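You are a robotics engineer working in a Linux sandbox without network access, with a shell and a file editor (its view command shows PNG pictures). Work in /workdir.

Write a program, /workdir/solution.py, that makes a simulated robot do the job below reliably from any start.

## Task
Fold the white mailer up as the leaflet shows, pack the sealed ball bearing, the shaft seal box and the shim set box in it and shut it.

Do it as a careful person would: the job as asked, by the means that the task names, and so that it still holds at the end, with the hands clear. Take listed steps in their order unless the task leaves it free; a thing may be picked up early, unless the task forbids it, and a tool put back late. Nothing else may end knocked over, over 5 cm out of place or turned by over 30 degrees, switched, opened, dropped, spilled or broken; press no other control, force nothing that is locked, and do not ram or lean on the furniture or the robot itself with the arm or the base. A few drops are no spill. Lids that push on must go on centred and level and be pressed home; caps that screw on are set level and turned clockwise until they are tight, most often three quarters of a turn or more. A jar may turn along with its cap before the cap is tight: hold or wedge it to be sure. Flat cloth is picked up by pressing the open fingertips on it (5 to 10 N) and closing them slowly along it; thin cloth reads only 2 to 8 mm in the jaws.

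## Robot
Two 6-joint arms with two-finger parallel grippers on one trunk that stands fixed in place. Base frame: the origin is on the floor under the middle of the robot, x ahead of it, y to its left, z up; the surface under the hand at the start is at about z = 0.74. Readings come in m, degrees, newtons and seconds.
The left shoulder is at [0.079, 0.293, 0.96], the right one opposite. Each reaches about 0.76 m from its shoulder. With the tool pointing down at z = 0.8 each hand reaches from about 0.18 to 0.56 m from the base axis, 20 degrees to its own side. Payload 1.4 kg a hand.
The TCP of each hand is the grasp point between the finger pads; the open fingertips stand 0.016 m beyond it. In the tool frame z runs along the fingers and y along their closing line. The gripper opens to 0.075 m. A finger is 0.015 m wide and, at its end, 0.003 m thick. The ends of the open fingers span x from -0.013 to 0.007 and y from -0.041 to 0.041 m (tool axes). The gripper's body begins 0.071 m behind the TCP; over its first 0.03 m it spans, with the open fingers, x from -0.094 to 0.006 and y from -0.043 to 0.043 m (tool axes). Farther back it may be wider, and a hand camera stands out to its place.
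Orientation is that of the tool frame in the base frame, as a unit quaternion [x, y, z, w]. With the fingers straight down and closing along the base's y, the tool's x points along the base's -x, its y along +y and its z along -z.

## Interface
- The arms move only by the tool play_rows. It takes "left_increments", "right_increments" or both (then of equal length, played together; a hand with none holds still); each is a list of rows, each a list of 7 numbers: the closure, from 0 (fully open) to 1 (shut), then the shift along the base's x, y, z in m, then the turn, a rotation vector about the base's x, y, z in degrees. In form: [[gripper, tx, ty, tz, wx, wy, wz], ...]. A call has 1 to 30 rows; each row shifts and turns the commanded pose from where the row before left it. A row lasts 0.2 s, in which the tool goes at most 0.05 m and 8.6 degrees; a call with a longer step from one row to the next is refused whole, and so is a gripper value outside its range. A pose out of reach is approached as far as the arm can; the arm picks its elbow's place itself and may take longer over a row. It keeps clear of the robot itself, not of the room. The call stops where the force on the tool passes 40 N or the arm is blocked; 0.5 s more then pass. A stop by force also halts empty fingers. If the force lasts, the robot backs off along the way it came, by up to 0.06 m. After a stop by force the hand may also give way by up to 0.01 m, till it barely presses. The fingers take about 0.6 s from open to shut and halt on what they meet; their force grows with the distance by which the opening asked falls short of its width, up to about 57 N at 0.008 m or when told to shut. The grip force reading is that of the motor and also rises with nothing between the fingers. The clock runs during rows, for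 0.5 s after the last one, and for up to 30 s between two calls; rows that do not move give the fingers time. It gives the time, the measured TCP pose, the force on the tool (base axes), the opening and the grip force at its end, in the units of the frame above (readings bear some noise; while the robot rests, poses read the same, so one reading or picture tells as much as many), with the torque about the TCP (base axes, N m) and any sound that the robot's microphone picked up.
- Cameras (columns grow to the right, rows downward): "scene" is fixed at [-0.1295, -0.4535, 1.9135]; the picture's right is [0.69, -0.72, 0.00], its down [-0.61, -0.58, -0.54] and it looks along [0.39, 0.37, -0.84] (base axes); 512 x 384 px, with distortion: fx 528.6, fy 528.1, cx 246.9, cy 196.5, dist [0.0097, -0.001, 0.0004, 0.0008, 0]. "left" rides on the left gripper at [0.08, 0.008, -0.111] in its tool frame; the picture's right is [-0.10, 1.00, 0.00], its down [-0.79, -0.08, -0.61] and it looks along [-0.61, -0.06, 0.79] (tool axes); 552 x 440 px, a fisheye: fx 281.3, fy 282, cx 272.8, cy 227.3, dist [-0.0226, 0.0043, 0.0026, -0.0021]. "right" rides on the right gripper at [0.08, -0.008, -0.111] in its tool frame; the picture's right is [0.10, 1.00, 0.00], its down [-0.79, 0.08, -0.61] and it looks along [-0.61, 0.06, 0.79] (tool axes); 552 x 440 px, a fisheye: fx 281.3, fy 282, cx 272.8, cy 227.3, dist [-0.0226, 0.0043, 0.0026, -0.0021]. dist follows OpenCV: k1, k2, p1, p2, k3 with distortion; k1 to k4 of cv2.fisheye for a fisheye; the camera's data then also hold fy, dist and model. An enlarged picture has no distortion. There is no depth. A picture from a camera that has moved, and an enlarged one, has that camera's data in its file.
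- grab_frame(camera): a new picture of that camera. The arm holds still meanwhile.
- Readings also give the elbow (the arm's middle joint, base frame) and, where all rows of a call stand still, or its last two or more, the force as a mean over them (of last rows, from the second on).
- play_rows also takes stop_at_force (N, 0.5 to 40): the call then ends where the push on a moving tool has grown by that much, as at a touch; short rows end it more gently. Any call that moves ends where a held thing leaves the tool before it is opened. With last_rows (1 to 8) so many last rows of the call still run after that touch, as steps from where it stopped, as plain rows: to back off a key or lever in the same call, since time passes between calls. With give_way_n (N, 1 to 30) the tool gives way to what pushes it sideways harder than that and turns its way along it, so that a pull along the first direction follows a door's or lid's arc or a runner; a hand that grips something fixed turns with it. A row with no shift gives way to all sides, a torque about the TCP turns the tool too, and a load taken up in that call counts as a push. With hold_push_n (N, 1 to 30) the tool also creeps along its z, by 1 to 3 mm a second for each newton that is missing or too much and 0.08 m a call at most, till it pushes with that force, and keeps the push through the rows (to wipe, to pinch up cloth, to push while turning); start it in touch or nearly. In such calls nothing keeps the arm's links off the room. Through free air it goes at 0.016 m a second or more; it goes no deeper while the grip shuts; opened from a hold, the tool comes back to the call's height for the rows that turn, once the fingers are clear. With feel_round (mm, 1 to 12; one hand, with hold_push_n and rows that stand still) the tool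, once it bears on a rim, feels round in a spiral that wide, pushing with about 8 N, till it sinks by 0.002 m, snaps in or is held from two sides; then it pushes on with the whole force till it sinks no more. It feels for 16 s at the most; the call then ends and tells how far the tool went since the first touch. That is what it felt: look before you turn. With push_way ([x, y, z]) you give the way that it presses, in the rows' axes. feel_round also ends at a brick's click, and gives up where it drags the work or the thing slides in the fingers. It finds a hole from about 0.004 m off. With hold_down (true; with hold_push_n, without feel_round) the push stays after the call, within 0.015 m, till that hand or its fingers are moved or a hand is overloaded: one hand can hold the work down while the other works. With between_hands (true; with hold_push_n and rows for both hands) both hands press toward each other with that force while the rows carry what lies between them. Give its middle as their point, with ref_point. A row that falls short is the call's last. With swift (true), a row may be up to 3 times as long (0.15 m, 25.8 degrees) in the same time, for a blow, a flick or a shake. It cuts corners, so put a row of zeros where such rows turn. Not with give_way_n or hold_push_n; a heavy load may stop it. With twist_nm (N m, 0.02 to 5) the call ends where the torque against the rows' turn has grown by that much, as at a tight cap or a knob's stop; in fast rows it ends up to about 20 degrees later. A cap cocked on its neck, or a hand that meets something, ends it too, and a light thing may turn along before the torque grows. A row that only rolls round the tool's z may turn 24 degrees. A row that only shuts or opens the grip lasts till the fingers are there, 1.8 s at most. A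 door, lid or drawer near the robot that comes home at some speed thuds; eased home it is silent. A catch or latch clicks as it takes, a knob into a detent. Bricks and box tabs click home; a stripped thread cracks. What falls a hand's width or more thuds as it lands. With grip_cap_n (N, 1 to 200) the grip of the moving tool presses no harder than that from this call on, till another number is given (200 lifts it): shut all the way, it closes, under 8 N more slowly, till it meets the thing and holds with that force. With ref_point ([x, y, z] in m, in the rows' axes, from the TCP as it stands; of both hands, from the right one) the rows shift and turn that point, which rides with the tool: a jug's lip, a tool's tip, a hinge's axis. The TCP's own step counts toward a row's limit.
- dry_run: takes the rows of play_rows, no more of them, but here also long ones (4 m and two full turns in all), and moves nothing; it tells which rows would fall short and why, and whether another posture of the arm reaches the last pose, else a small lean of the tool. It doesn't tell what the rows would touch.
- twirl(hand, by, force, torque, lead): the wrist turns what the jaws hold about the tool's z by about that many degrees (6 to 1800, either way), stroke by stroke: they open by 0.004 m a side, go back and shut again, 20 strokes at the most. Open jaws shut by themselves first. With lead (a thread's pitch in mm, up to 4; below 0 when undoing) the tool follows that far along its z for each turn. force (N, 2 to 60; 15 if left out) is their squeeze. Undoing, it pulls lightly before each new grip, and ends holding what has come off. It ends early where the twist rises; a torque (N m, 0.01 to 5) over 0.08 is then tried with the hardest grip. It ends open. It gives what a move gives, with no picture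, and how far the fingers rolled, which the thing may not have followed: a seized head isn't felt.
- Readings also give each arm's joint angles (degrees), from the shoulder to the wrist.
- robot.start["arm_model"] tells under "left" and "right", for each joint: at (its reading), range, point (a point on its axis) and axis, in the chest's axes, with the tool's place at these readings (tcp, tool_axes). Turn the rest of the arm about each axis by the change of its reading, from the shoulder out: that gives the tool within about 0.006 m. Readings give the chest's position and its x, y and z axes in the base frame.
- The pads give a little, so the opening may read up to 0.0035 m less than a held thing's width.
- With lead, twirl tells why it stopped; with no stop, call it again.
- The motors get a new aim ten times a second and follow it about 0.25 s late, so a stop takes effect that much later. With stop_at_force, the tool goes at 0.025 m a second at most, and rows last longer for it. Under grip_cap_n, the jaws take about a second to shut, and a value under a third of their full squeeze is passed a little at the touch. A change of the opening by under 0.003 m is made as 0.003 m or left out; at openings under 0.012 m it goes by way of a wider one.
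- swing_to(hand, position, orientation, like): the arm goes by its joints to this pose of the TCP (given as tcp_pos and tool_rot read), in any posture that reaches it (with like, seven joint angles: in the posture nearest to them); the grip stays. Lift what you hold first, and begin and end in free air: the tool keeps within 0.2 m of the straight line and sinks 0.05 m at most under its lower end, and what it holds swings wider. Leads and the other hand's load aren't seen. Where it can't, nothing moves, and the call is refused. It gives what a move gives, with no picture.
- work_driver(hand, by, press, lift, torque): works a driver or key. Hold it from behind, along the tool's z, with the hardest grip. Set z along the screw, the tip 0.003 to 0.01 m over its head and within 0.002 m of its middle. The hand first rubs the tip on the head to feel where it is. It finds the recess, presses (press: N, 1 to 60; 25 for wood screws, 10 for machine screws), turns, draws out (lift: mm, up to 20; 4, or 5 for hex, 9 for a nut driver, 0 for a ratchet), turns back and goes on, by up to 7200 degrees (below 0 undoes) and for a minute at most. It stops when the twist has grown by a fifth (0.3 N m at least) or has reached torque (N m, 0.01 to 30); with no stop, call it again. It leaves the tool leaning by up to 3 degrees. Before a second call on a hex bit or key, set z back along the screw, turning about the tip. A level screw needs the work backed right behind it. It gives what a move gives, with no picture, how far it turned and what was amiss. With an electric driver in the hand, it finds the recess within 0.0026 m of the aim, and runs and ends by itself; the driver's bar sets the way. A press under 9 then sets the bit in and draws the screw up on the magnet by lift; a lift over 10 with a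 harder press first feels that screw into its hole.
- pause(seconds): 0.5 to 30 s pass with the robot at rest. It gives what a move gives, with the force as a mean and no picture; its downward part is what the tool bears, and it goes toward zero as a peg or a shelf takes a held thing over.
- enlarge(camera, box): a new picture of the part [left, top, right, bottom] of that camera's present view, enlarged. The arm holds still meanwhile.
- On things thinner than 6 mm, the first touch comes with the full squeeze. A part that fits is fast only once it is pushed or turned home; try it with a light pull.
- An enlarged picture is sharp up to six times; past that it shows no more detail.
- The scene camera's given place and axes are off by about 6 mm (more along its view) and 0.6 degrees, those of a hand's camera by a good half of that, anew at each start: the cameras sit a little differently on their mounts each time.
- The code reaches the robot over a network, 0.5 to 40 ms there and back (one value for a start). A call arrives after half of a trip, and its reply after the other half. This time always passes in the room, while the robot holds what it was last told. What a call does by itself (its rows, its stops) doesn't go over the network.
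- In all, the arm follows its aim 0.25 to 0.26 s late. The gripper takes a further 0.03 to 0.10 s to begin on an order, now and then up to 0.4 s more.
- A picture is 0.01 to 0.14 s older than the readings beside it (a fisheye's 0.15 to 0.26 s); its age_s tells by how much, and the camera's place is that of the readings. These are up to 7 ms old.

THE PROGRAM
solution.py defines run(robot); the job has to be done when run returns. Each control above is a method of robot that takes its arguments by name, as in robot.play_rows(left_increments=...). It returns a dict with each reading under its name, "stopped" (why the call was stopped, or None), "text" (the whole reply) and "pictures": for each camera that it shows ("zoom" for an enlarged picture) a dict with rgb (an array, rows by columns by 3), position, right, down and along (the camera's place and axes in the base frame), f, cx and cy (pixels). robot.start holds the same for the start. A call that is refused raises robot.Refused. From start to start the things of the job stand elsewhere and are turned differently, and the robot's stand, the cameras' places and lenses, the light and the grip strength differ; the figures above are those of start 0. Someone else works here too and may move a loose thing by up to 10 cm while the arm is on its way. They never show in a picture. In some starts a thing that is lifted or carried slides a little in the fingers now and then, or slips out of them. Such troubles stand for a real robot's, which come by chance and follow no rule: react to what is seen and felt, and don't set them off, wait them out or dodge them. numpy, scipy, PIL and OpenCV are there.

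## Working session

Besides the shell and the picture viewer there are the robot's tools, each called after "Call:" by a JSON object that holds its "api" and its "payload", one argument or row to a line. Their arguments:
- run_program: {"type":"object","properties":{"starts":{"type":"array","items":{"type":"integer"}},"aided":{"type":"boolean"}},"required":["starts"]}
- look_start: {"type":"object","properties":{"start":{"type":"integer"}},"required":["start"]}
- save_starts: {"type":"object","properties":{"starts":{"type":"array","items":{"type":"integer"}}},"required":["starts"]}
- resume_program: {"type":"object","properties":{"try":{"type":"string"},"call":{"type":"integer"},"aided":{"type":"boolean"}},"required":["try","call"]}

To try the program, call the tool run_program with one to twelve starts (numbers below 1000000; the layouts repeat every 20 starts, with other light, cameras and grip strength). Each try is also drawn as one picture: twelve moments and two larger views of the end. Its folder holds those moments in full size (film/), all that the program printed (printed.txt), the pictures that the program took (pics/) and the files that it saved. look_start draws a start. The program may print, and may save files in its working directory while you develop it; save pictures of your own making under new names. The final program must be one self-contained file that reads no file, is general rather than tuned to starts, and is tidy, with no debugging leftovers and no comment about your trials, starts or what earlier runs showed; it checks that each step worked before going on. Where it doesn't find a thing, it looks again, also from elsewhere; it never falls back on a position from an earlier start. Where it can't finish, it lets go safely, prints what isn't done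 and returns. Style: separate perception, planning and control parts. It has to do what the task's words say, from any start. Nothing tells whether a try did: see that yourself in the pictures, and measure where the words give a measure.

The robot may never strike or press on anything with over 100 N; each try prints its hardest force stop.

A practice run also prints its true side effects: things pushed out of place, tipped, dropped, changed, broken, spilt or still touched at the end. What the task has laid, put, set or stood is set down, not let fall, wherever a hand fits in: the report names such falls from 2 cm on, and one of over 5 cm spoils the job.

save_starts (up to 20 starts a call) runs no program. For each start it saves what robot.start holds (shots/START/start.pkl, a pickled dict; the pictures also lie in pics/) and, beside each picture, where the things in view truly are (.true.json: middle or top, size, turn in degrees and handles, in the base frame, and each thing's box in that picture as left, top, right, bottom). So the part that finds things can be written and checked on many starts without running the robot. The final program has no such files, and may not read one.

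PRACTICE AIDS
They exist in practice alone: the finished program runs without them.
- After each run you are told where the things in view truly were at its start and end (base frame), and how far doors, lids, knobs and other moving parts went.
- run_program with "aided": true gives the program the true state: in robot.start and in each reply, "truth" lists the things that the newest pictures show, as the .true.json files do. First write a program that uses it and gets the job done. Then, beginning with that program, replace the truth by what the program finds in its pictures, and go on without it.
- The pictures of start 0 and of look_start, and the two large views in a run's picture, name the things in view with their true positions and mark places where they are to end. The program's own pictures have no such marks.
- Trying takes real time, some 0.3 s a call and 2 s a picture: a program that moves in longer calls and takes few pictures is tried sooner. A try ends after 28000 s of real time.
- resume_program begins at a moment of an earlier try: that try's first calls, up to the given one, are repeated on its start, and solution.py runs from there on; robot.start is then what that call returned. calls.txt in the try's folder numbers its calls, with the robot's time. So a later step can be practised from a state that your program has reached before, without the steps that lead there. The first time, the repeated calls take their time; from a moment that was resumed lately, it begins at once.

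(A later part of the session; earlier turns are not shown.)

```bash
cd /workdir; cat sim.py; cat pics.py; cat dev.py; cat solution.py
```

```text
"""own rough offline model (from measurements) with a fake robot API, for checking motions"""
import mujoco, pickle, copy
from dev import *
from model import PANELS, NAMES, TH
from scipy.spatial import ConvexHull
f=lambda v:' '.join(f'{x:.6g}' for x in np.ravel(v))
def boxv(a,b): return np.array([[x,y,z] for x in (a[0],b[0]) for y in (a[1],b[1]) for z in (a[2],b[2])],float)
def cylv(c,r,z0,z1,n=10): return np.array([[c[0]+r*np.cos(t),c[1]+r*np.sin(t),z] for t in np.arange(n)*2*np.pi/n for z in (z0,z1)])
FING=np.array([(-5,0,16),(7,0,16),(-5,2.6,16),(7,2.6,16),(7,0,-60),(7,24,-48),(7,24,-60),(-85,0,-52),(-85,24,-52),(-85,0,-60),(-85,24,-60)],float)
HAND={'palm':boxv((-94,-43,-88),(6,43,-62)),'motor':cylv((-44.5,0),29,-200,-88),'stick':boxv((-16,-5,-116),(70,5,-106)),'cam':boxv((68,-14,-124),(96,14,-96))}
HL={'F':190,'B':190,'L':175,'T':165,'FE':57,'BE':57,'O':123,'I':117,'W':110}
class Refused(Exception): pass
class Sim:
    Refused=Refused
    def __init__(s,pose=(.33,0,0),err=0.,seed=0,share=.62,stiff=1.15,mu=.85,items=(),start=11):
        rng=np.random.default_rng(seed); st=pickle.load(open(f'/workdir/shots/{start}/start.pkl','rb')); s.model=st['arm_model']
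        s.kin={h:Kin(st['arm_model'][h],np.array([0,0,.96])) for h in HANDS}; s.share=share
        s.off={h:np.radians(rng.normal(0,1,6)*err*np.array([.15,.1,.12,.3,.3,.3])) for h in HANDS}
        s.V={}; A=[]; act=[]; eq=[]; W=[]
        def mesh(n,V,extra=''): s.V[n]=np.array(V); A.append(f'<mesh name="{n}" vertex="{f(V)}"/>'); return f'<geom name="{n}" type="mesh" mesh="{n}" {extra}/>'
        for h,bit in zip(HANDS,(2,4)):
            K=s.kin[h]; x=''; ct=f'contype="{bit}" conaffinity="1" priority="1"'
            for j in range(6):
                x+=f'<body name="{h}{j}" gravcomp="1"><inertial pos="{f(K.pt[min(j+1,5)])}" mass="{[.5,1,.7,.3,.3,.4][j]}" diaginertia=".001 .001 .001"/><joint name="{h}{j}" pos="{f(K.pt[j])}" axis="{f(K.ax[j])}" armature=".03" damping="{[5,5,5,1,1,1][j]}" frictionloss="{DEAD[j]*KP[j]}" solimpfriction=".999 .9999 .001" solreffriction=".004 1"/>'
                act.append(f'<position name="{h}{j}" joint="{h}{j}" kp="{KP[j]}"/>')
            for n,V in HAND.items(): x+=mesh(f'{h[0]}_{n}',ap(K.M,V/1e3),ct+' friction=".5"')
            for sg,n in ((1,'p'),(-1,'m')):
                x+=f'<body name="{h}{n}" gravcomp="1"><inertial pos="{f(K.M[:3,3])}" mass=".05" diaginertia="1e-5 1e-5 1e-5"/><joint name="{h}{n}" type="slide" axis="{f(sg*K.M[:3,1])}" range="0 .0375" solreflimit=".004 1" solimplimit=".99 .999 .001" damping="300" armature=".2"/>'+mesh(f'{h[0]}_f{n}',ap(K.M,FING*[1,sg,1]/1e3),ct+f' friction="{mu} .005" condim="4"')+'</body>'
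                act.append(f'<position name="{h}{n}" joint="{h}{n}" kp="14000" forcerange="-57 57"/>')
            eq.append(f'<joint joint1="{h}p" joint2="{h}m" solref=".004 1" solimp=".99 .999 .001"/>'); W.append(x+'</body>'*6)
        s.hinges=[n for n in PANELS if n!='base']; s.M0=np.array([stiff*HL[n if n in HL else ('I' if n[1:]=='T' else n[1:])]/1e3 for n in s.hinges]); s.k=s.M0/np.radians(6); s.emax=np.full(len(s.k),np.radians(6))
        def body(n):
            par,pt,ax,out=PANELS[n]; V=np.array([(u/1e3,v/1e3,z) for u,v in out for z in (0,TH)])
            if n[1:] in ('T','I'): V[:,1]=np.sign(V[:,1])*np.clip(abs(V[:,1]),*((.1615,.1679) if n[1]=='T' else (.168,.2287)))
            g=mesh('c_'+n,V,'density="1750" friction=".43"')
            if par is None: x=f'<body name="base" gravcomp=".9" pos="{pose[0]} {pose[1]} .74" euler="0 0 {np.radians(pose[2])}"><joint type="free" name="card" armature="0"/>'
            else:
                k=s.k[s.hinges.index(n)]; x=f'<body name="{n}" gravcomp=".9"><joint name="{n}" pos="{pt[0]/1e3} {pt[1]/1e3} {TH/2}" axis="{ax[0]} {ax[1]} 0" stiffness="{k}" damping="{k*.1}" armature="2e-5" frictionloss="{k*.06}" solimpfriction=".9999 .9999 .001" solreffriction=".004 1" range="-2.2 3.08"/>'
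            return x+g+''.join(body(c) for c in PANELS if PANELS[c][0]==n)+'</body>'
        W.append(body('base')); s.items=[i[0] for i in items]
        for n,p,yaw in items:
            V,ms={'sealed ball bearing':(cylv((0,0),27.5,-10,10,16),.2),'shaft seal box':(boxv((-25,-25,-9),(25,25,9)),.03),'shim set box':(boxv((-35,-20,-8.5),(35,20,8.5)),.05)}[n]
            W.append(f'<body name="{n}" pos="{p[0]} {p[1]} .7505" euler="0 0 {np.radians(yaw)}"><freejoint/>'+mesh('i_'+n,V/1e3,f'mass="{ms}" friction=".45"')+'</body>')
        xml=f'''<mujoco><compiler angle="radian" autolimits="true"/><option timestep=".001" integrator="implicitfast" cone="elliptic" impratio="10"/><default><geom solref=".005 1" solimp=".98 .995 .001"/></default><asset>{''.join(A)}</asset>
<worldbody><geom name="table" type="plane" size="1 1 .1" pos="0 0 .74" friction=".43"/>{''.join(W)}</worldbody><contact>{''.join(f'<exclude body1="base" body2="{a}{b}"/>' for a in 'lr' for b in ('FE','BE'))}</contact><equality>{''.join(eq)}</equality><actuator>{''.join(act)}</actuator></mujoco>'''
        s.m=m=mujoco.MjModel.from_xml_string(xml); s.d=d=mujoco.MjData(m)
        s.qa={h:[m.joint(f'{h}{j}').qposadr[0] for j in range(6)] for h in HANDS}; s.ca={h:m.actuator(f'{h}0').id for h in HANDS}
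        s.ha=np.array([m.joint(n).qposadr[0] for n in s.hinges]); s.hj=np.array([m.joint(n).id for n in s.hinges]); s.hd=m.jnt_dofadr[s.hj]; n=len(s.ha); s.rest=np.zeros(n); s.anchor=np.zeros(n); s.sg=np.ones(n); s.latched=set()
        s.q={h:s.kin[h].q0.copy() for h in HANDS}; s.cmd={h:s.kin[h].M.copy() for h in HANDS}; s.w={h:.0375 for h in HANDS}
        for h in HANDS:
            d.qpos[s.qa[h]]=s.off[h]; d.ctrl[s.ca[h]:s.ca[h]+6]=s.off[h]; d.ctrl[s.ca[h]+6:s.ca[h]+8]=.0375
            for n in 'pm': d.qpos[m.joint(h+n).qposadr[0]]=.0375
        s.ims=[]; s.touch={}; s.view=(-35,30); s.warn=set(); s.step(5); s.start=dict(s.read(),arm_model=s.model,truth=s.truth(),sim=True)
    def step(s,n=1):
        m,d=s.m,s.d
        for _ in range(n):
            mujoco.mj_step(m,d,20); th=d.qpos[s.ha]; y=np.radians(17)
            flip=(th-s.rest)*s.sg<-y; s.anchor[flip]=s.rest[flip]; s.sg[flip]*=-1
            s.rest=s.sg*np.maximum(s.sg*s.rest,s.sg*s.anchor+s.share*(s.sg*(th-s.anchor)-y)); m.qpos_spring[s.ha]=s.rest
            s.emax=np.maximum(s.emax,abs(th-s.rest)); k=s.M0*(.75+.25*s.emax/np.radians(45))/s.emax; m.jnt_stiffness[s.hj]=k; m.dof_damping[s.hd]=k*.1+2e-3; m.dof_frictionloss[s.hd]=k*.06
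            for sd in 'lr':
                ix=[s.hinges.index(sd+c) for c in 'OTI']
                if sd not in s.latched and th[ix].sum()>4.3:
                    p=ap(inv(s.body('base')),ap(s.body(sd+'I'),[0,(.229 if sd=='l' else -.229),TH/2]))
                    if abs(abs(p[1])-.0917)<.003 and p[2]<.006 and abs(th[ix[0]]-np.pi/2)<.12: s.latched.add(sd)
                if sd in s.latched:
                    m.qpos_spring[s.ha[ix]]=np.pi/2
                    for i in ix: m.jnt_stiffness[m.joint(s.hinges[i]).id]=5; m.dof_damping[m.joint(s.hinges[i]).dofadr[0]]=.05
    def contacts(s):
        out={}; F=np.zeros(6)
        for i in range(s.d.ncon):
            c=s.d.contact[i]; a,b=sorted(s.m.geom(g).name for g in c.geom)
            if b=='table' and a[0] in 'ci': continue
            mujoco.mj_contactForce(s.m,s.d,i,F); out[a+'|'+b]=out.get(a+'|'+b,0)+F[0]
        return out
    def body(s,n): b=s.d.body(n); return T(b.xmat.reshape(3,3),b.xpos)
    def read(s):
        r={'time':s.d.time,'stopped':None,'text':'','chest position':[0,0,.96]}
        for h in HANDS:
            q=s.d.qpos[s.qa[h]]+s.kin[h].q0-s.off[h]; M=s.kin[h].fk(q); a=np.zeros(7); a[J]=np.degrees(q)
            r.update({h+'_tcp_pos':M[:3,3].round(4),h+'_tool_rot':Rot.from_matrix(M[:3,:3]).as_quat(),h+'_joint angles':a.round(1),h+'_wrist_force':np.zeros(3),h+'_wrist_torque':np.zeros(3),h+'_gripper_width':round(float(s.d.joint(h+'p').qpos[0]+s.d.joint(h+'m').qpos[0]),4)})
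        return r
    def truth(s):
        B=s.body('base'); yaw=lambda M:float(np.degrees(np.arctan2(M[1,0],M[0,0])))
        t=[{'name':'white mailer','centre':ap(B,[0,0,TH/2]).round(3).tolist(),'yaw':round(yaw(B)-90),'tilt':round(np.degrees(np.arccos(min(1,B[2,2]))))}]
        t+=[{'name':'white mailer '+NAMES[n],'now':float(np.degrees(s.d.qpos[a]))} for n,a in zip(s.hinges,s.ha)]
        return t+[{'name':n,'centre':s.body(n)[:3,3].round(3).tolist(),'yaw':round(yaw(s.body(n))),'tilt':round(np.degrees(np.arccos(min(1,s.body(n)[2,2]))))} for n in s.items]
    def clear(s):
        segs={}
        for h in HANDS:
            M,p,a=s.kin[h].chain(s.q[h]); L=[(p[2],p[3],.035),(p[3],p[4],.04),(ap(M,[-.0445,0,-.19]),ap(M,[-.0445,0,-.09]),.03),(p[4],p[4]-a[4]*.05*np.sign(a[4]@(p[5]-p[4])),.035)]
< truncated lines 118-140 >
...ouch[k]=max(v,s.touch.get(k,0))
        for k in range(25):
            for h in rows: s.w[h]+=np.clip(wg[h]-s.w[h],-.00125,.00125); d.ctrl[s.ca[h]+6:s.ca[h]+8]=s.w[h]
            s.step()
        if gap<.03: s.warn.add(f'arms {gap*1e3:.0f}')
        return s.read()
    def pause(s,seconds): s.step(10); return s.read()
    def grab_frame(s,camera): return dict(s.read(),truth=s.truth(),pictures={camera:{'rgb':s.render()}})
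    def report(s):
        t=' '.join(f'{k.replace("c_","").replace("base","b").replace("table","tb").replace("_f","")}:{v:.0f}' for k,v in s.touch.items() if v>.5 and 'fm|' +k[-4:-2]+'fp' not in k)+(' WARN '+str(s.warn) if s.warn else ''); s.touch={}; s.warn=set(); return t
    def render(s,W=420,H=360,sc=900):
        az,el=np.radians(s.view); fw=np.array([np.cos(el)*np.cos(az),np.cos(el)*np.sin(az),-np.sin(el)]); rt=unit(np.cross(fw,[0,0,1])); R=np.array([rt,np.cross(fw,rt),fw]); c=s.body('base')[:3,3]+[.03,0,.07]
        im=np.full((H,W,3),(50,95,65),np.uint8); zb=np.full((H,W),9.); idb=np.zeros((H,W),int)
        if not hasattr(s,'hull'): s.hull={n:ConvexHull(V) for n,V in s.V.items()}
        for gi,(n,V) in enumerate(s.V.items()):
            M=s.body(s.m.body(s.m.geom(n).bodyid[0]).name); X=(ap(M,V)-c)@R.T; P=X[:,:2]*sc+[W/2,H/2]; col=np.array({'c':(240,235,220),'l':(90,110,200),'r':(200,100,90),'i':(220,200,40)}[n[0]])
            for t,e in zip(s.hull[n].simplices,s.hull[n].equations):
                N=R@M[:3,:3]@e[:3]
                if N[2]>-1e-3: continue
                x0,y0=np.maximum(P[t].min(0).astype(int),0); x1,y1=np.minimum(P[t].max(0).astype(int)+2,[W,H])
                if x1<=x0 or y1<=y0: continue
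                mk=np.zeros((y1-y0,x1-x0),np.uint8); cv2.fillConvexPoly(mk,((P[t]-[x0,y0])*16).astype(np.int32),1,shift=4); yy,xx=np.mgrid[y0:y1,x0:x1]
                z=np.clip(X[t[0],2]-(N[0]*(xx-P[t[0],0])+N[1]*(yy-P[t[0],1]))/sc/N[2],X[t,2].min(),X[t,2].max()); k=(mk>0)&(z<zb[y0:y1,x0:x1])
                zb[y0:y1,x0:x1][k]=z[k]; idb[y0:y1,x0:x1][k]=gi+1; im[y0:y1,x0:x1][k]=col*(.55+.45*max(0,N@unit([.4,-.6,-.7])))
        im[1:,1:][(idb[1:,1:]!=idb[:-1,1:])|(idb[1:,1:]!=idb[1:,:-1])]=20
        return im
    KEEP=('rest','anchor','sg','latched','emax','q','cmd','w')
    def snap(s): return copy.deepcopy(dict(qpos=s.d.qpos,qvel=s.d.qvel,ctrl=s.d.ctrl,time=s.d.time,**{k:getattr(s,k) for k in s.KEEP}))
    def load(s,c):
        s.d.qpos[:]=c['qpos']; s.d.qvel[:]=c['qvel']; s.d.ctrl[:]=c['ctrl']; s.d.time=c['time']
        for k in s.KEEP: setattr(s,k,c[k])
        s.m.qpos_spring[s.ha]=s.rest; mujoco.mj_forward(s.m,s.d)
    def swing_to(s,hand,position,orientation,like=None): return s.read()
if __name__=='__main__':
    t=time.time(); s=Sim(); s.step(100); print(time.time()-t); t=time.time(); s.step(100); print('2 s sim:',time.time()-t,s.truth()[:3]); montage([s.render()],1,'/workdir/tmp/a.png')
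"""python3 pics.py run call,call,... [cols] [scale] [crop]: montage of the pictures at these call numbers"""
import sys,glob,pickle,dev,cv2
run=sorted(glob.glob(f'/workdir/runs/{sys.argv[1].strip("-")}*'))[-1]; st,log=pickle.load(open(run+'/log.pkl','rb')); n0=st.get('n0',0); ims=[]
for i in sys.argv[2].split(','):
    k=int(i)-1-n0
    while log[k][0]!='pic': k+=1
    im=log[k][2]['rgb'].copy()
    if len(sys.argv)>5: x0,y0,x1,y1=map(int,sys.argv[5].split(',')); im=im[y0:y1,x0:x1].copy()
    cv2.putText(im,f'{k+1+n0} {log[k][1][0]}',(4,18),0,.6,(255,255,0),2); ims.append(im)
dev.montage(ims,int(sys.argv[3]) if len(sys.argv)>3 else 3,'/workdir/tmp/a.png',float(sys.argv[4]) if len(sys.argv)>4 else 1)
import numpy as np, pickle, os, sys, time, json
from scipy.spatial.transform import Rotation as Rot
import cv2
np.set_printoptions(precision=4, suppress=True, linewidth=170)
HANDS=('left','right')
def rv(v): return Rot.from_rotvec(np.asarray(v,float)).as_matrix()
def rvd(v): return rv(np.radians(v))
def logR(R): return Rot.from_matrix(R).as_rotvec()
def T(R=np.eye(3),p=(0,0,0)):
    M=np.eye(4); M[:3,:3]=R; M[:3,3]=p; return M
def inv(M): return T(M[:3,:3].T,-M[:3,:3].T@M[:3,3])
def ap(M,P): return np.asarray(P,float)@M[:3,:3].T+M[:3,3]
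def unit(v): v=np.asarray(v,float); return v/np.linalg.norm(v)
def frame(z,x):
    z=unit(z); x=np.asarray(x,float); x=unit(x-z*(x@z)); return np.column_stack([x,np.cross(z,x),z])
DOWN=frame([0,0,-1],[-1,0,0])
def Rz(d): return rvd([0,0,d])
def Ry(d): return rvd([0,d,0])
def Rx(d): return rvd([d,0,0])
J=[0,1,3,4,5,6]
class Kin:
    def __init__(s,m,chest):
        s.q0=np.radians(np.array(m['at'])[J]); s.lim=np.radians(np.array(m['range'])[J])
        s.pt=np.array(m['point'])[J]+chest; s.ax=np.array([unit(m['axis'][j]) for j in J])
        U,_,V=np.linalg.svd(np.array(m['tool_axes']).T)
        s.M=T(U@V,np.array(m['tcp'])+chest)
    def chain(s,q):
        G=np.eye(4); pts=[];axs=[]
        for i in range(6):
            pts.append(ap(G,s.pt[i])); axs.append(G[:3,:3]@s.ax[i])
            R=cv2.Rodrigues(s.ax[i]*(q[i]-s.q0[i]))[0]; G=G@T(R,s.pt[i]-R@s.pt[i])
        return G@s.M,np.array(pts),np.array(axs)
    def fk(s,q): return s.chain(q)[0]
    def jac(s,q):
        M,p,a=s.chain(q); return M,np.vstack([np.cross(a,M[:3,3]-p).T,a.T])
    def ik(s,G,q=None,it=60):
        q=s.q0.copy() if q is None else q.copy()
        W=np.array([1,1,1,.2,.2,.2])
        for _ in range(it):
            M,Jm=s.jac(q); e=np.r_[G[:3,3]-M[:3,3],cv2.Rodrigues(G[:3,:3]@M[:3,:3].T)[0].ravel()]*W
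            if np.linalg.norm(e)<2e-5: break
            Jw=Jm*W[:,None]; d=np.linalg.solve(Jw.T@Jw+1e-5*np.eye(6),Jw.T@e)
            d*=min(1,0.4/max(1e-9,abs(d).max())); q=np.clip(q+d,s.lim[:,0],s.lim[:,1])
        return q,np.linalg.norm(e)
def read_pose(r,h): return T(Rot.from_quat(r[h+'_tool_rot']).as_matrix(),r[h+'_tcp_pos'])
def read_q(r,h): return np.radians(np.array(r[h+'_joint angles'])[J])
def cam_pose(p):
    U,_,V=np.linalg.svd(np.column_stack([p['right'],p['down'],p['along']])); return T(U@V,p['position'])
def project(p,P,C=None):
    C=cam_pose(p) if C is None else C
    X=ap(inv(C),P); m=p.get('model'); k=p.get('dist')
    if m=='fisheye':
        r=np.hypot(X[...,0],X[...,1])+1e-12; t=np.arctan2(r,X[...,2]); t2=t*t
        d=t*(1+t2*(k[0]+t2*(k[1]+t2*(k[2]+t2*k[3]))))/r; x=X[...,0]*d; y=X[...,1]*d
    else:
        z=np.maximum(X[...,2],1e-3); x=X[...,0]/z; y=X[...,1]/z
        if m=='radial':
            r2=x*x+y*y; d=1+r2*(k[0]+r2*(k[1]+r2*k[4]))
            x,y=x*d+2*k[2]*x*y+k[3]*(r2+2*x*x), y*d+k[2]*(r2+2*y*y)+2*k[3]*x*y
    return np.stack([p['f']*x+p['cx'],p.get('fy',p['f'])*y+p['cy']],-1)
def lerpT(A,B,t):
    return T(rv(t*logR(B[:3,:3]@A[:3,:3].T))@A[:3,:3],A[:3,3]*(1-t)+B[:3,3]*t)
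class Dev:
    def __init__(s,robot,state=None):
        s.robot=robot; s.r=robot.start; s.log=[]; s.f=open('log.txt','w'); s.truth={}; s.n=0
        s.cmd={h:read_pose(s.r,h) for h in HANDS}; s.g={h:round(1-s.r[h+'_gripper_width']/0.075,2) for h in HANDS}
        s.g={h:min(1,max(0,v)) for h,v in s.g.items()}
        if 'arm_model' in s.r: s.kin={h:Kin(s.r['arm_model'][h],np.array(s.r['chest position'])) for h in HANDS}
        s.upd(s.r)
    def p(s,*a): print(*a,file=s.f,flush=True)
    def upd(s,r):
        for t in r.get('truth',[]) or []: s.truth[t['name'].replace('white mailer ','')]=t
    def pose(s,h): return read_pose(s.r,h)
    def F(s,h): return np.array(s.r[h+'_wrist_force'])
    def rows(s,h,poses,gs):
        out=[];A=s.cmd[h]
        for B,g in zip(poses,gs):
            out.append([float(g)]+list(map(float,B[:3,3]-A[:3,3]))+list(map(float,np.degrees(logR(B[:3,:3]@A[:3,:3].T))))); A=B
        return out
    def play(s,paths,grips=None,**kw):
        n=max(len(v) for v in paths.values()); grips=grips or {}
        for i in range(0,n,30):
            a={};end={}
            for h,P in paths.items():
                P=(list(P)+[P[-1]]*n)[:n][i:i+30]; g=grips.get(h,s.g[h]); g=[g]*n if np.isscalar(g) else (list(g)+[g[-1]]*n)[:n]
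                a[h+'_increments']=s.rows(h,P,g[i:i+30]); end[h]=(P[-1],g[i:i+30][-1])
            r=s.robot.play_rows(**a,**kw); s.r=r; s.n+=1
            for h in paths: s.cmd[h],s.g[h]=end[h]
            s.log.append(('move',{k:v for k,v in r.items() if k not in('pictures','truth')},dict(s.cmd),kw))
            note=[x for x in r['text'].split('\n') if not x.startswith(('left_','right_','chest','time')) and 'allow a turn' not in x]
            if note: s.p('  NOTE',note)
            if any('out of reach' in x for x in note): r['stopped']=r['stopped'] or 'reach'
            if r['stopped']:
                s.p('  STOPPED',r['stopped'])
                for h in paths: s.cmd[h]=s.pose(h)
                break
        return s.r
    def seg(s,A,B,step=0.03,deg=7):
        n=int(max(1,np.ceil(max(np.linalg.norm(B[:3,3]-A[:3,3])/step,np.degrees(np.linalg.norm(logR(B[:3,:3]@A[:3,:3].T)))/deg)-1e-6)))
        return [lerpT(A,B,(i+1)/n) for i in range(n)]
    def via(s,h,Ts,step=0.03,deg=7):
        out=[];A=s.cmd[h]
        for B in Ts: out+=s.seg(A,B,step,deg); A=B
        return out
    def go(s,step=0.03,deg=7,grips=None,kw={},**tg):
        return s.play({h:s.via(h,v if isinstance(v,list) else [v],step,deg) for h,v in tg.items()},grips,**kw)
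    def settle(s,h,G,n=3,tol=0.0012):
        for _ in range(n):
            M=s.pose(h); e=G[:3,3]-M[:3,3]
            if np.linalg.norm(e)<tol: break
            C=s.cmd[h].copy(); C[:3,3]+=e; C[:3,:3]=rv(0.7*logR(G[:3,:3]@M[:3,:3].T))@C[:3,:3]; s.go(**{h:C})
    def grip(s,h,g,n=3,**kw): return s.play({h:[s.cmd[h]]*n},{h:g},**kw)
    def pic(s,cam,box=None,tag=''):
        r=s.robot.grab_frame(camera=cam) if box is None else s.robot.enlarge(camera=cam,box=[int(b) for b in box])
        s.upd(r); p=dict(list(r['pictures'].values())[0]); s.n+=1
        s.log.append(('pic',cam,p,r.get('truth'),{k:v for k,v in s.r.items() if k not in('pictures','truth')},tag)); return p
    def angles(s):
        ab=lambda n:''.join(w[0] for w in n.split()).upper()
        return ' '.join(f"{ab(n)}={t['now']:.0f}" for n,t in s.truth.items() if 'now' in t and abs(t['now'])>0.5)+f" box {s.truth['white mailer']['centre']} {s.truth['white mailer']['yaw']} t{s.truth['white mailer']['tilt']}"
    def save(s): pickle.dump((s.robot.start,s.log),open('log.pkl','wb'))
def box_frame(truth):
    t=truth['white mailer']; return T(Rz(t['yaw']+90),[t['centre'][0],t['centre'][1],0.74])
def montage(ims,cols,path,scale=1):
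    h=max(i.shape[0] for i in ims); w=max(i.shape[1] for i in ims); rows=-(-len(ims)//cols)
    M=np.zeros((rows*h,cols*w,3),np.uint8)
    for k,i in enumerate(ims): M[k//cols*h:k//cols*h+i.shape[0],k%cols*w:k%cols*w+i.shape[1]]=i[...,:3]
    if scale!=1: M=cv2.resize(M,None,fx=scale,fy=scale,interpolation=cv2.INTER_AREA if scale<1 else cv2.INTER_CUBIC)
    cv2.imwrite(path,M[...,::-1])
def last_run():
    import glob; return sorted(glob.glob('/workdir/runs/*'))[-1]

KP=np.array([75,75,75,10,10,10.]); DEAD=np.radians([0.35,1.4,0.9,0.8,1.0,0.6]); SAG=np.radians([0,.03,.08,1.0,1.0,.8])
def grav(K,q):
    M,p,a=K.chain(q); ms=[(1.5,(p[1]+p[2])/2,1),(1.0,(p[2]+p[3])/2,2),(.45,p[3],3),(.4,p[4],4),(.7,ap(M,[-.04,0,-.1]),5)]
    return np.array([sum(np.cross(c-p[j],[0,0,-9.81*m])@a[j] for m,c,l in ms if l>=j) for j in range(6)])
class Ctl(Dev):
    """true-pose control with joint friction feed-forward"""
    def __init__(s,robot,off,start=None):
        super().__init__(robot)
        st=pickle.load(open(f'/workdir/shots/{start}/start.pkl','rb')) if 'arm_model' not in robot.start else robot.start
        s.kin={h:Kin(st['arm_model'][h],np.array(st['chest position'])) for h in HANDS}
        s.off={h:np.radians(off[h]) for h in HANDS}
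        s.qd={h:read_q(s.r,h) for h in HANDS}; s.dir={h:np.zeros(6) for h in HANDS}; s.bias={h:np.zeros(6) for h in HANDS}
        s.force={h:np.zeros(3) for h in HANDS}; s.pt={h:np.array([0,0,.016]) for h in HANDS}
        s.goal={h:s.true(h) for h in HANDS}; s.B=box_frame(s.truth) if 'white mailer' in s.truth else None
    def true(s,h,q=None):
        q=read_q(s.r,h) if q is None else q; K=s.kin[h]; return K.fk(q+s.off[h]+SAG*grav(K,q))
    def solve(s,h,G,q):
        K=s.kin[h]; e=s.off[h]+SAG*grav(K,q); qt,err=K.ik(G,q+e); q=qt-e
        if err>2e-3 or (q<K.lim[:,0]+.02).any() or (q>K.lim[:,1]-.02).any(): s.p('  REACH',h,round(err,4),np.degrees(q).round(0))
        return np.clip(q,K.lim[:,0]+.03,K.lim[:,1]-.03)
    def mv(s,step=0.02,deg=5,grips=None,kw={},ff=True,force={},**tg):
        paths={}
        for h,Ts in tg.items():
            Ts=Ts if isinstance(Ts,list) else [Ts]; A=s.goal[h]; P=[]
            for G in Ts: P+=s.seg(A,G,step,deg); A=G
            s.goal[h]=A; out=[]; q=s.qd[h]; last=s.cmd[h]
            F0=s.force[h]; F1=s.B[:3,:3]@np.array(force[h],float) if h in force else F0; s.force[h]=F1
            if h in force: P=P+[P[-1]]*max(0,3-len(P))
            for i,G in enumerate(P):
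                qn=s.solve(h,G,q); dq=qn-q; q=qn
                if ff: s.dir[h]=np.clip(s.dir[h]+dq/np.radians(.15),-1,1)
                F=F0+(F1-F0)*min(1,(i+1)/3); M,Jm=s.kin[h].jac(q); tau=Jm.T@np.r_[F,np.cross(M[:3,:3]@s.pt[h],F)]
                C=s.kin[h].fk(q+DEAD*s.dir[h]+s.bias[h]+tau/KP); out+=s.seg(last,C,.045,8); last=C
            s.qd[h]=q; paths[h]=out
        r=s.play(paths,grips,**kw)
        if r['stopped']:
            for h in tg: s.sync(h)
        return r
    def sync(s,h):
        s.qd[h]=read_q(s.r,h); s.dir[h]=np.zeros(6); s.bias[h]=np.zeros(6); s.goal[h]=s.true(h); s.cmd[h]=s.pose(h)
    def fix(s,*hs,n=3,tol=0.001):
        for _ in range(n):
            paths={}
            for h in hs:
                e=s.qd[h]-read_q(s.r,h)
                if np.linalg.norm(s.true(h)[:3,3]-s.goal[h][:3,3])<tol: continue
                for j in range(6):
                    if abs(e[j])<np.radians(.12): continue
                    if np.sign(e[j])*s.dir[h][j]>.99: s.bias[h][j]+=e[j]*.9
                    else: s.dir[h][j]=np.sign(e[j]); s.bias[h][j]+=e[j]*.3
                paths[h]=s.seg(s.cmd[h],s.kin[h].fk(s.qd[h]+DEAD*s.dir[h]+s.bias[h]),.045,8); paths[h]+=paths[h][-1:]
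            if not paths: break
            s.play(paths)
    def tip(s,h,pt=(0,0,.016)): return ap(inv(s.B),ap(s.true(h),pt))*1e3
    def at(s,R,p,pt=(0,0,.016)):
        R=s.B[:3,:3]@R; return T(R,ap(s.B,np.array(p)/1e3)-R@np.array(pt))
    def st(s,tag,h,pt=(0,0,.016),cam=None):
        if cam:
            for c in cam.split(): s.pic(c,tag=tag)
        s.p(f"{tag} {h[0]} tip {s.tip(h,pt).round(1)} goal {(ap(inv(s.B),ap(s.goal[h],pt))*1e3).round(0)} F {s.F(h)} w {s.r[h+'_gripper_width']}",s.angles() if cam else '')
OFF11={'left':[-1.1,0.5,-0.6,2.7,2.9,0.3],'right':[-0.1,-1.0,0.9,-1.6,-0.3,-0.4]}
import sys; sys.path.insert(0,'/workdir')
from lab import *
np.set_printoptions(precision=1)
def run(robot):
    T=Tap(robot); A=Arms(T); E=Eyes(A); J=Job(A,E)
    try: J.survey()
    finally:
        T.p('n',[s.hand[0] for s in E.sightings],WORST,'frame',E.frame[:3,3]/MM,heading(E.frame)); T.save()
```

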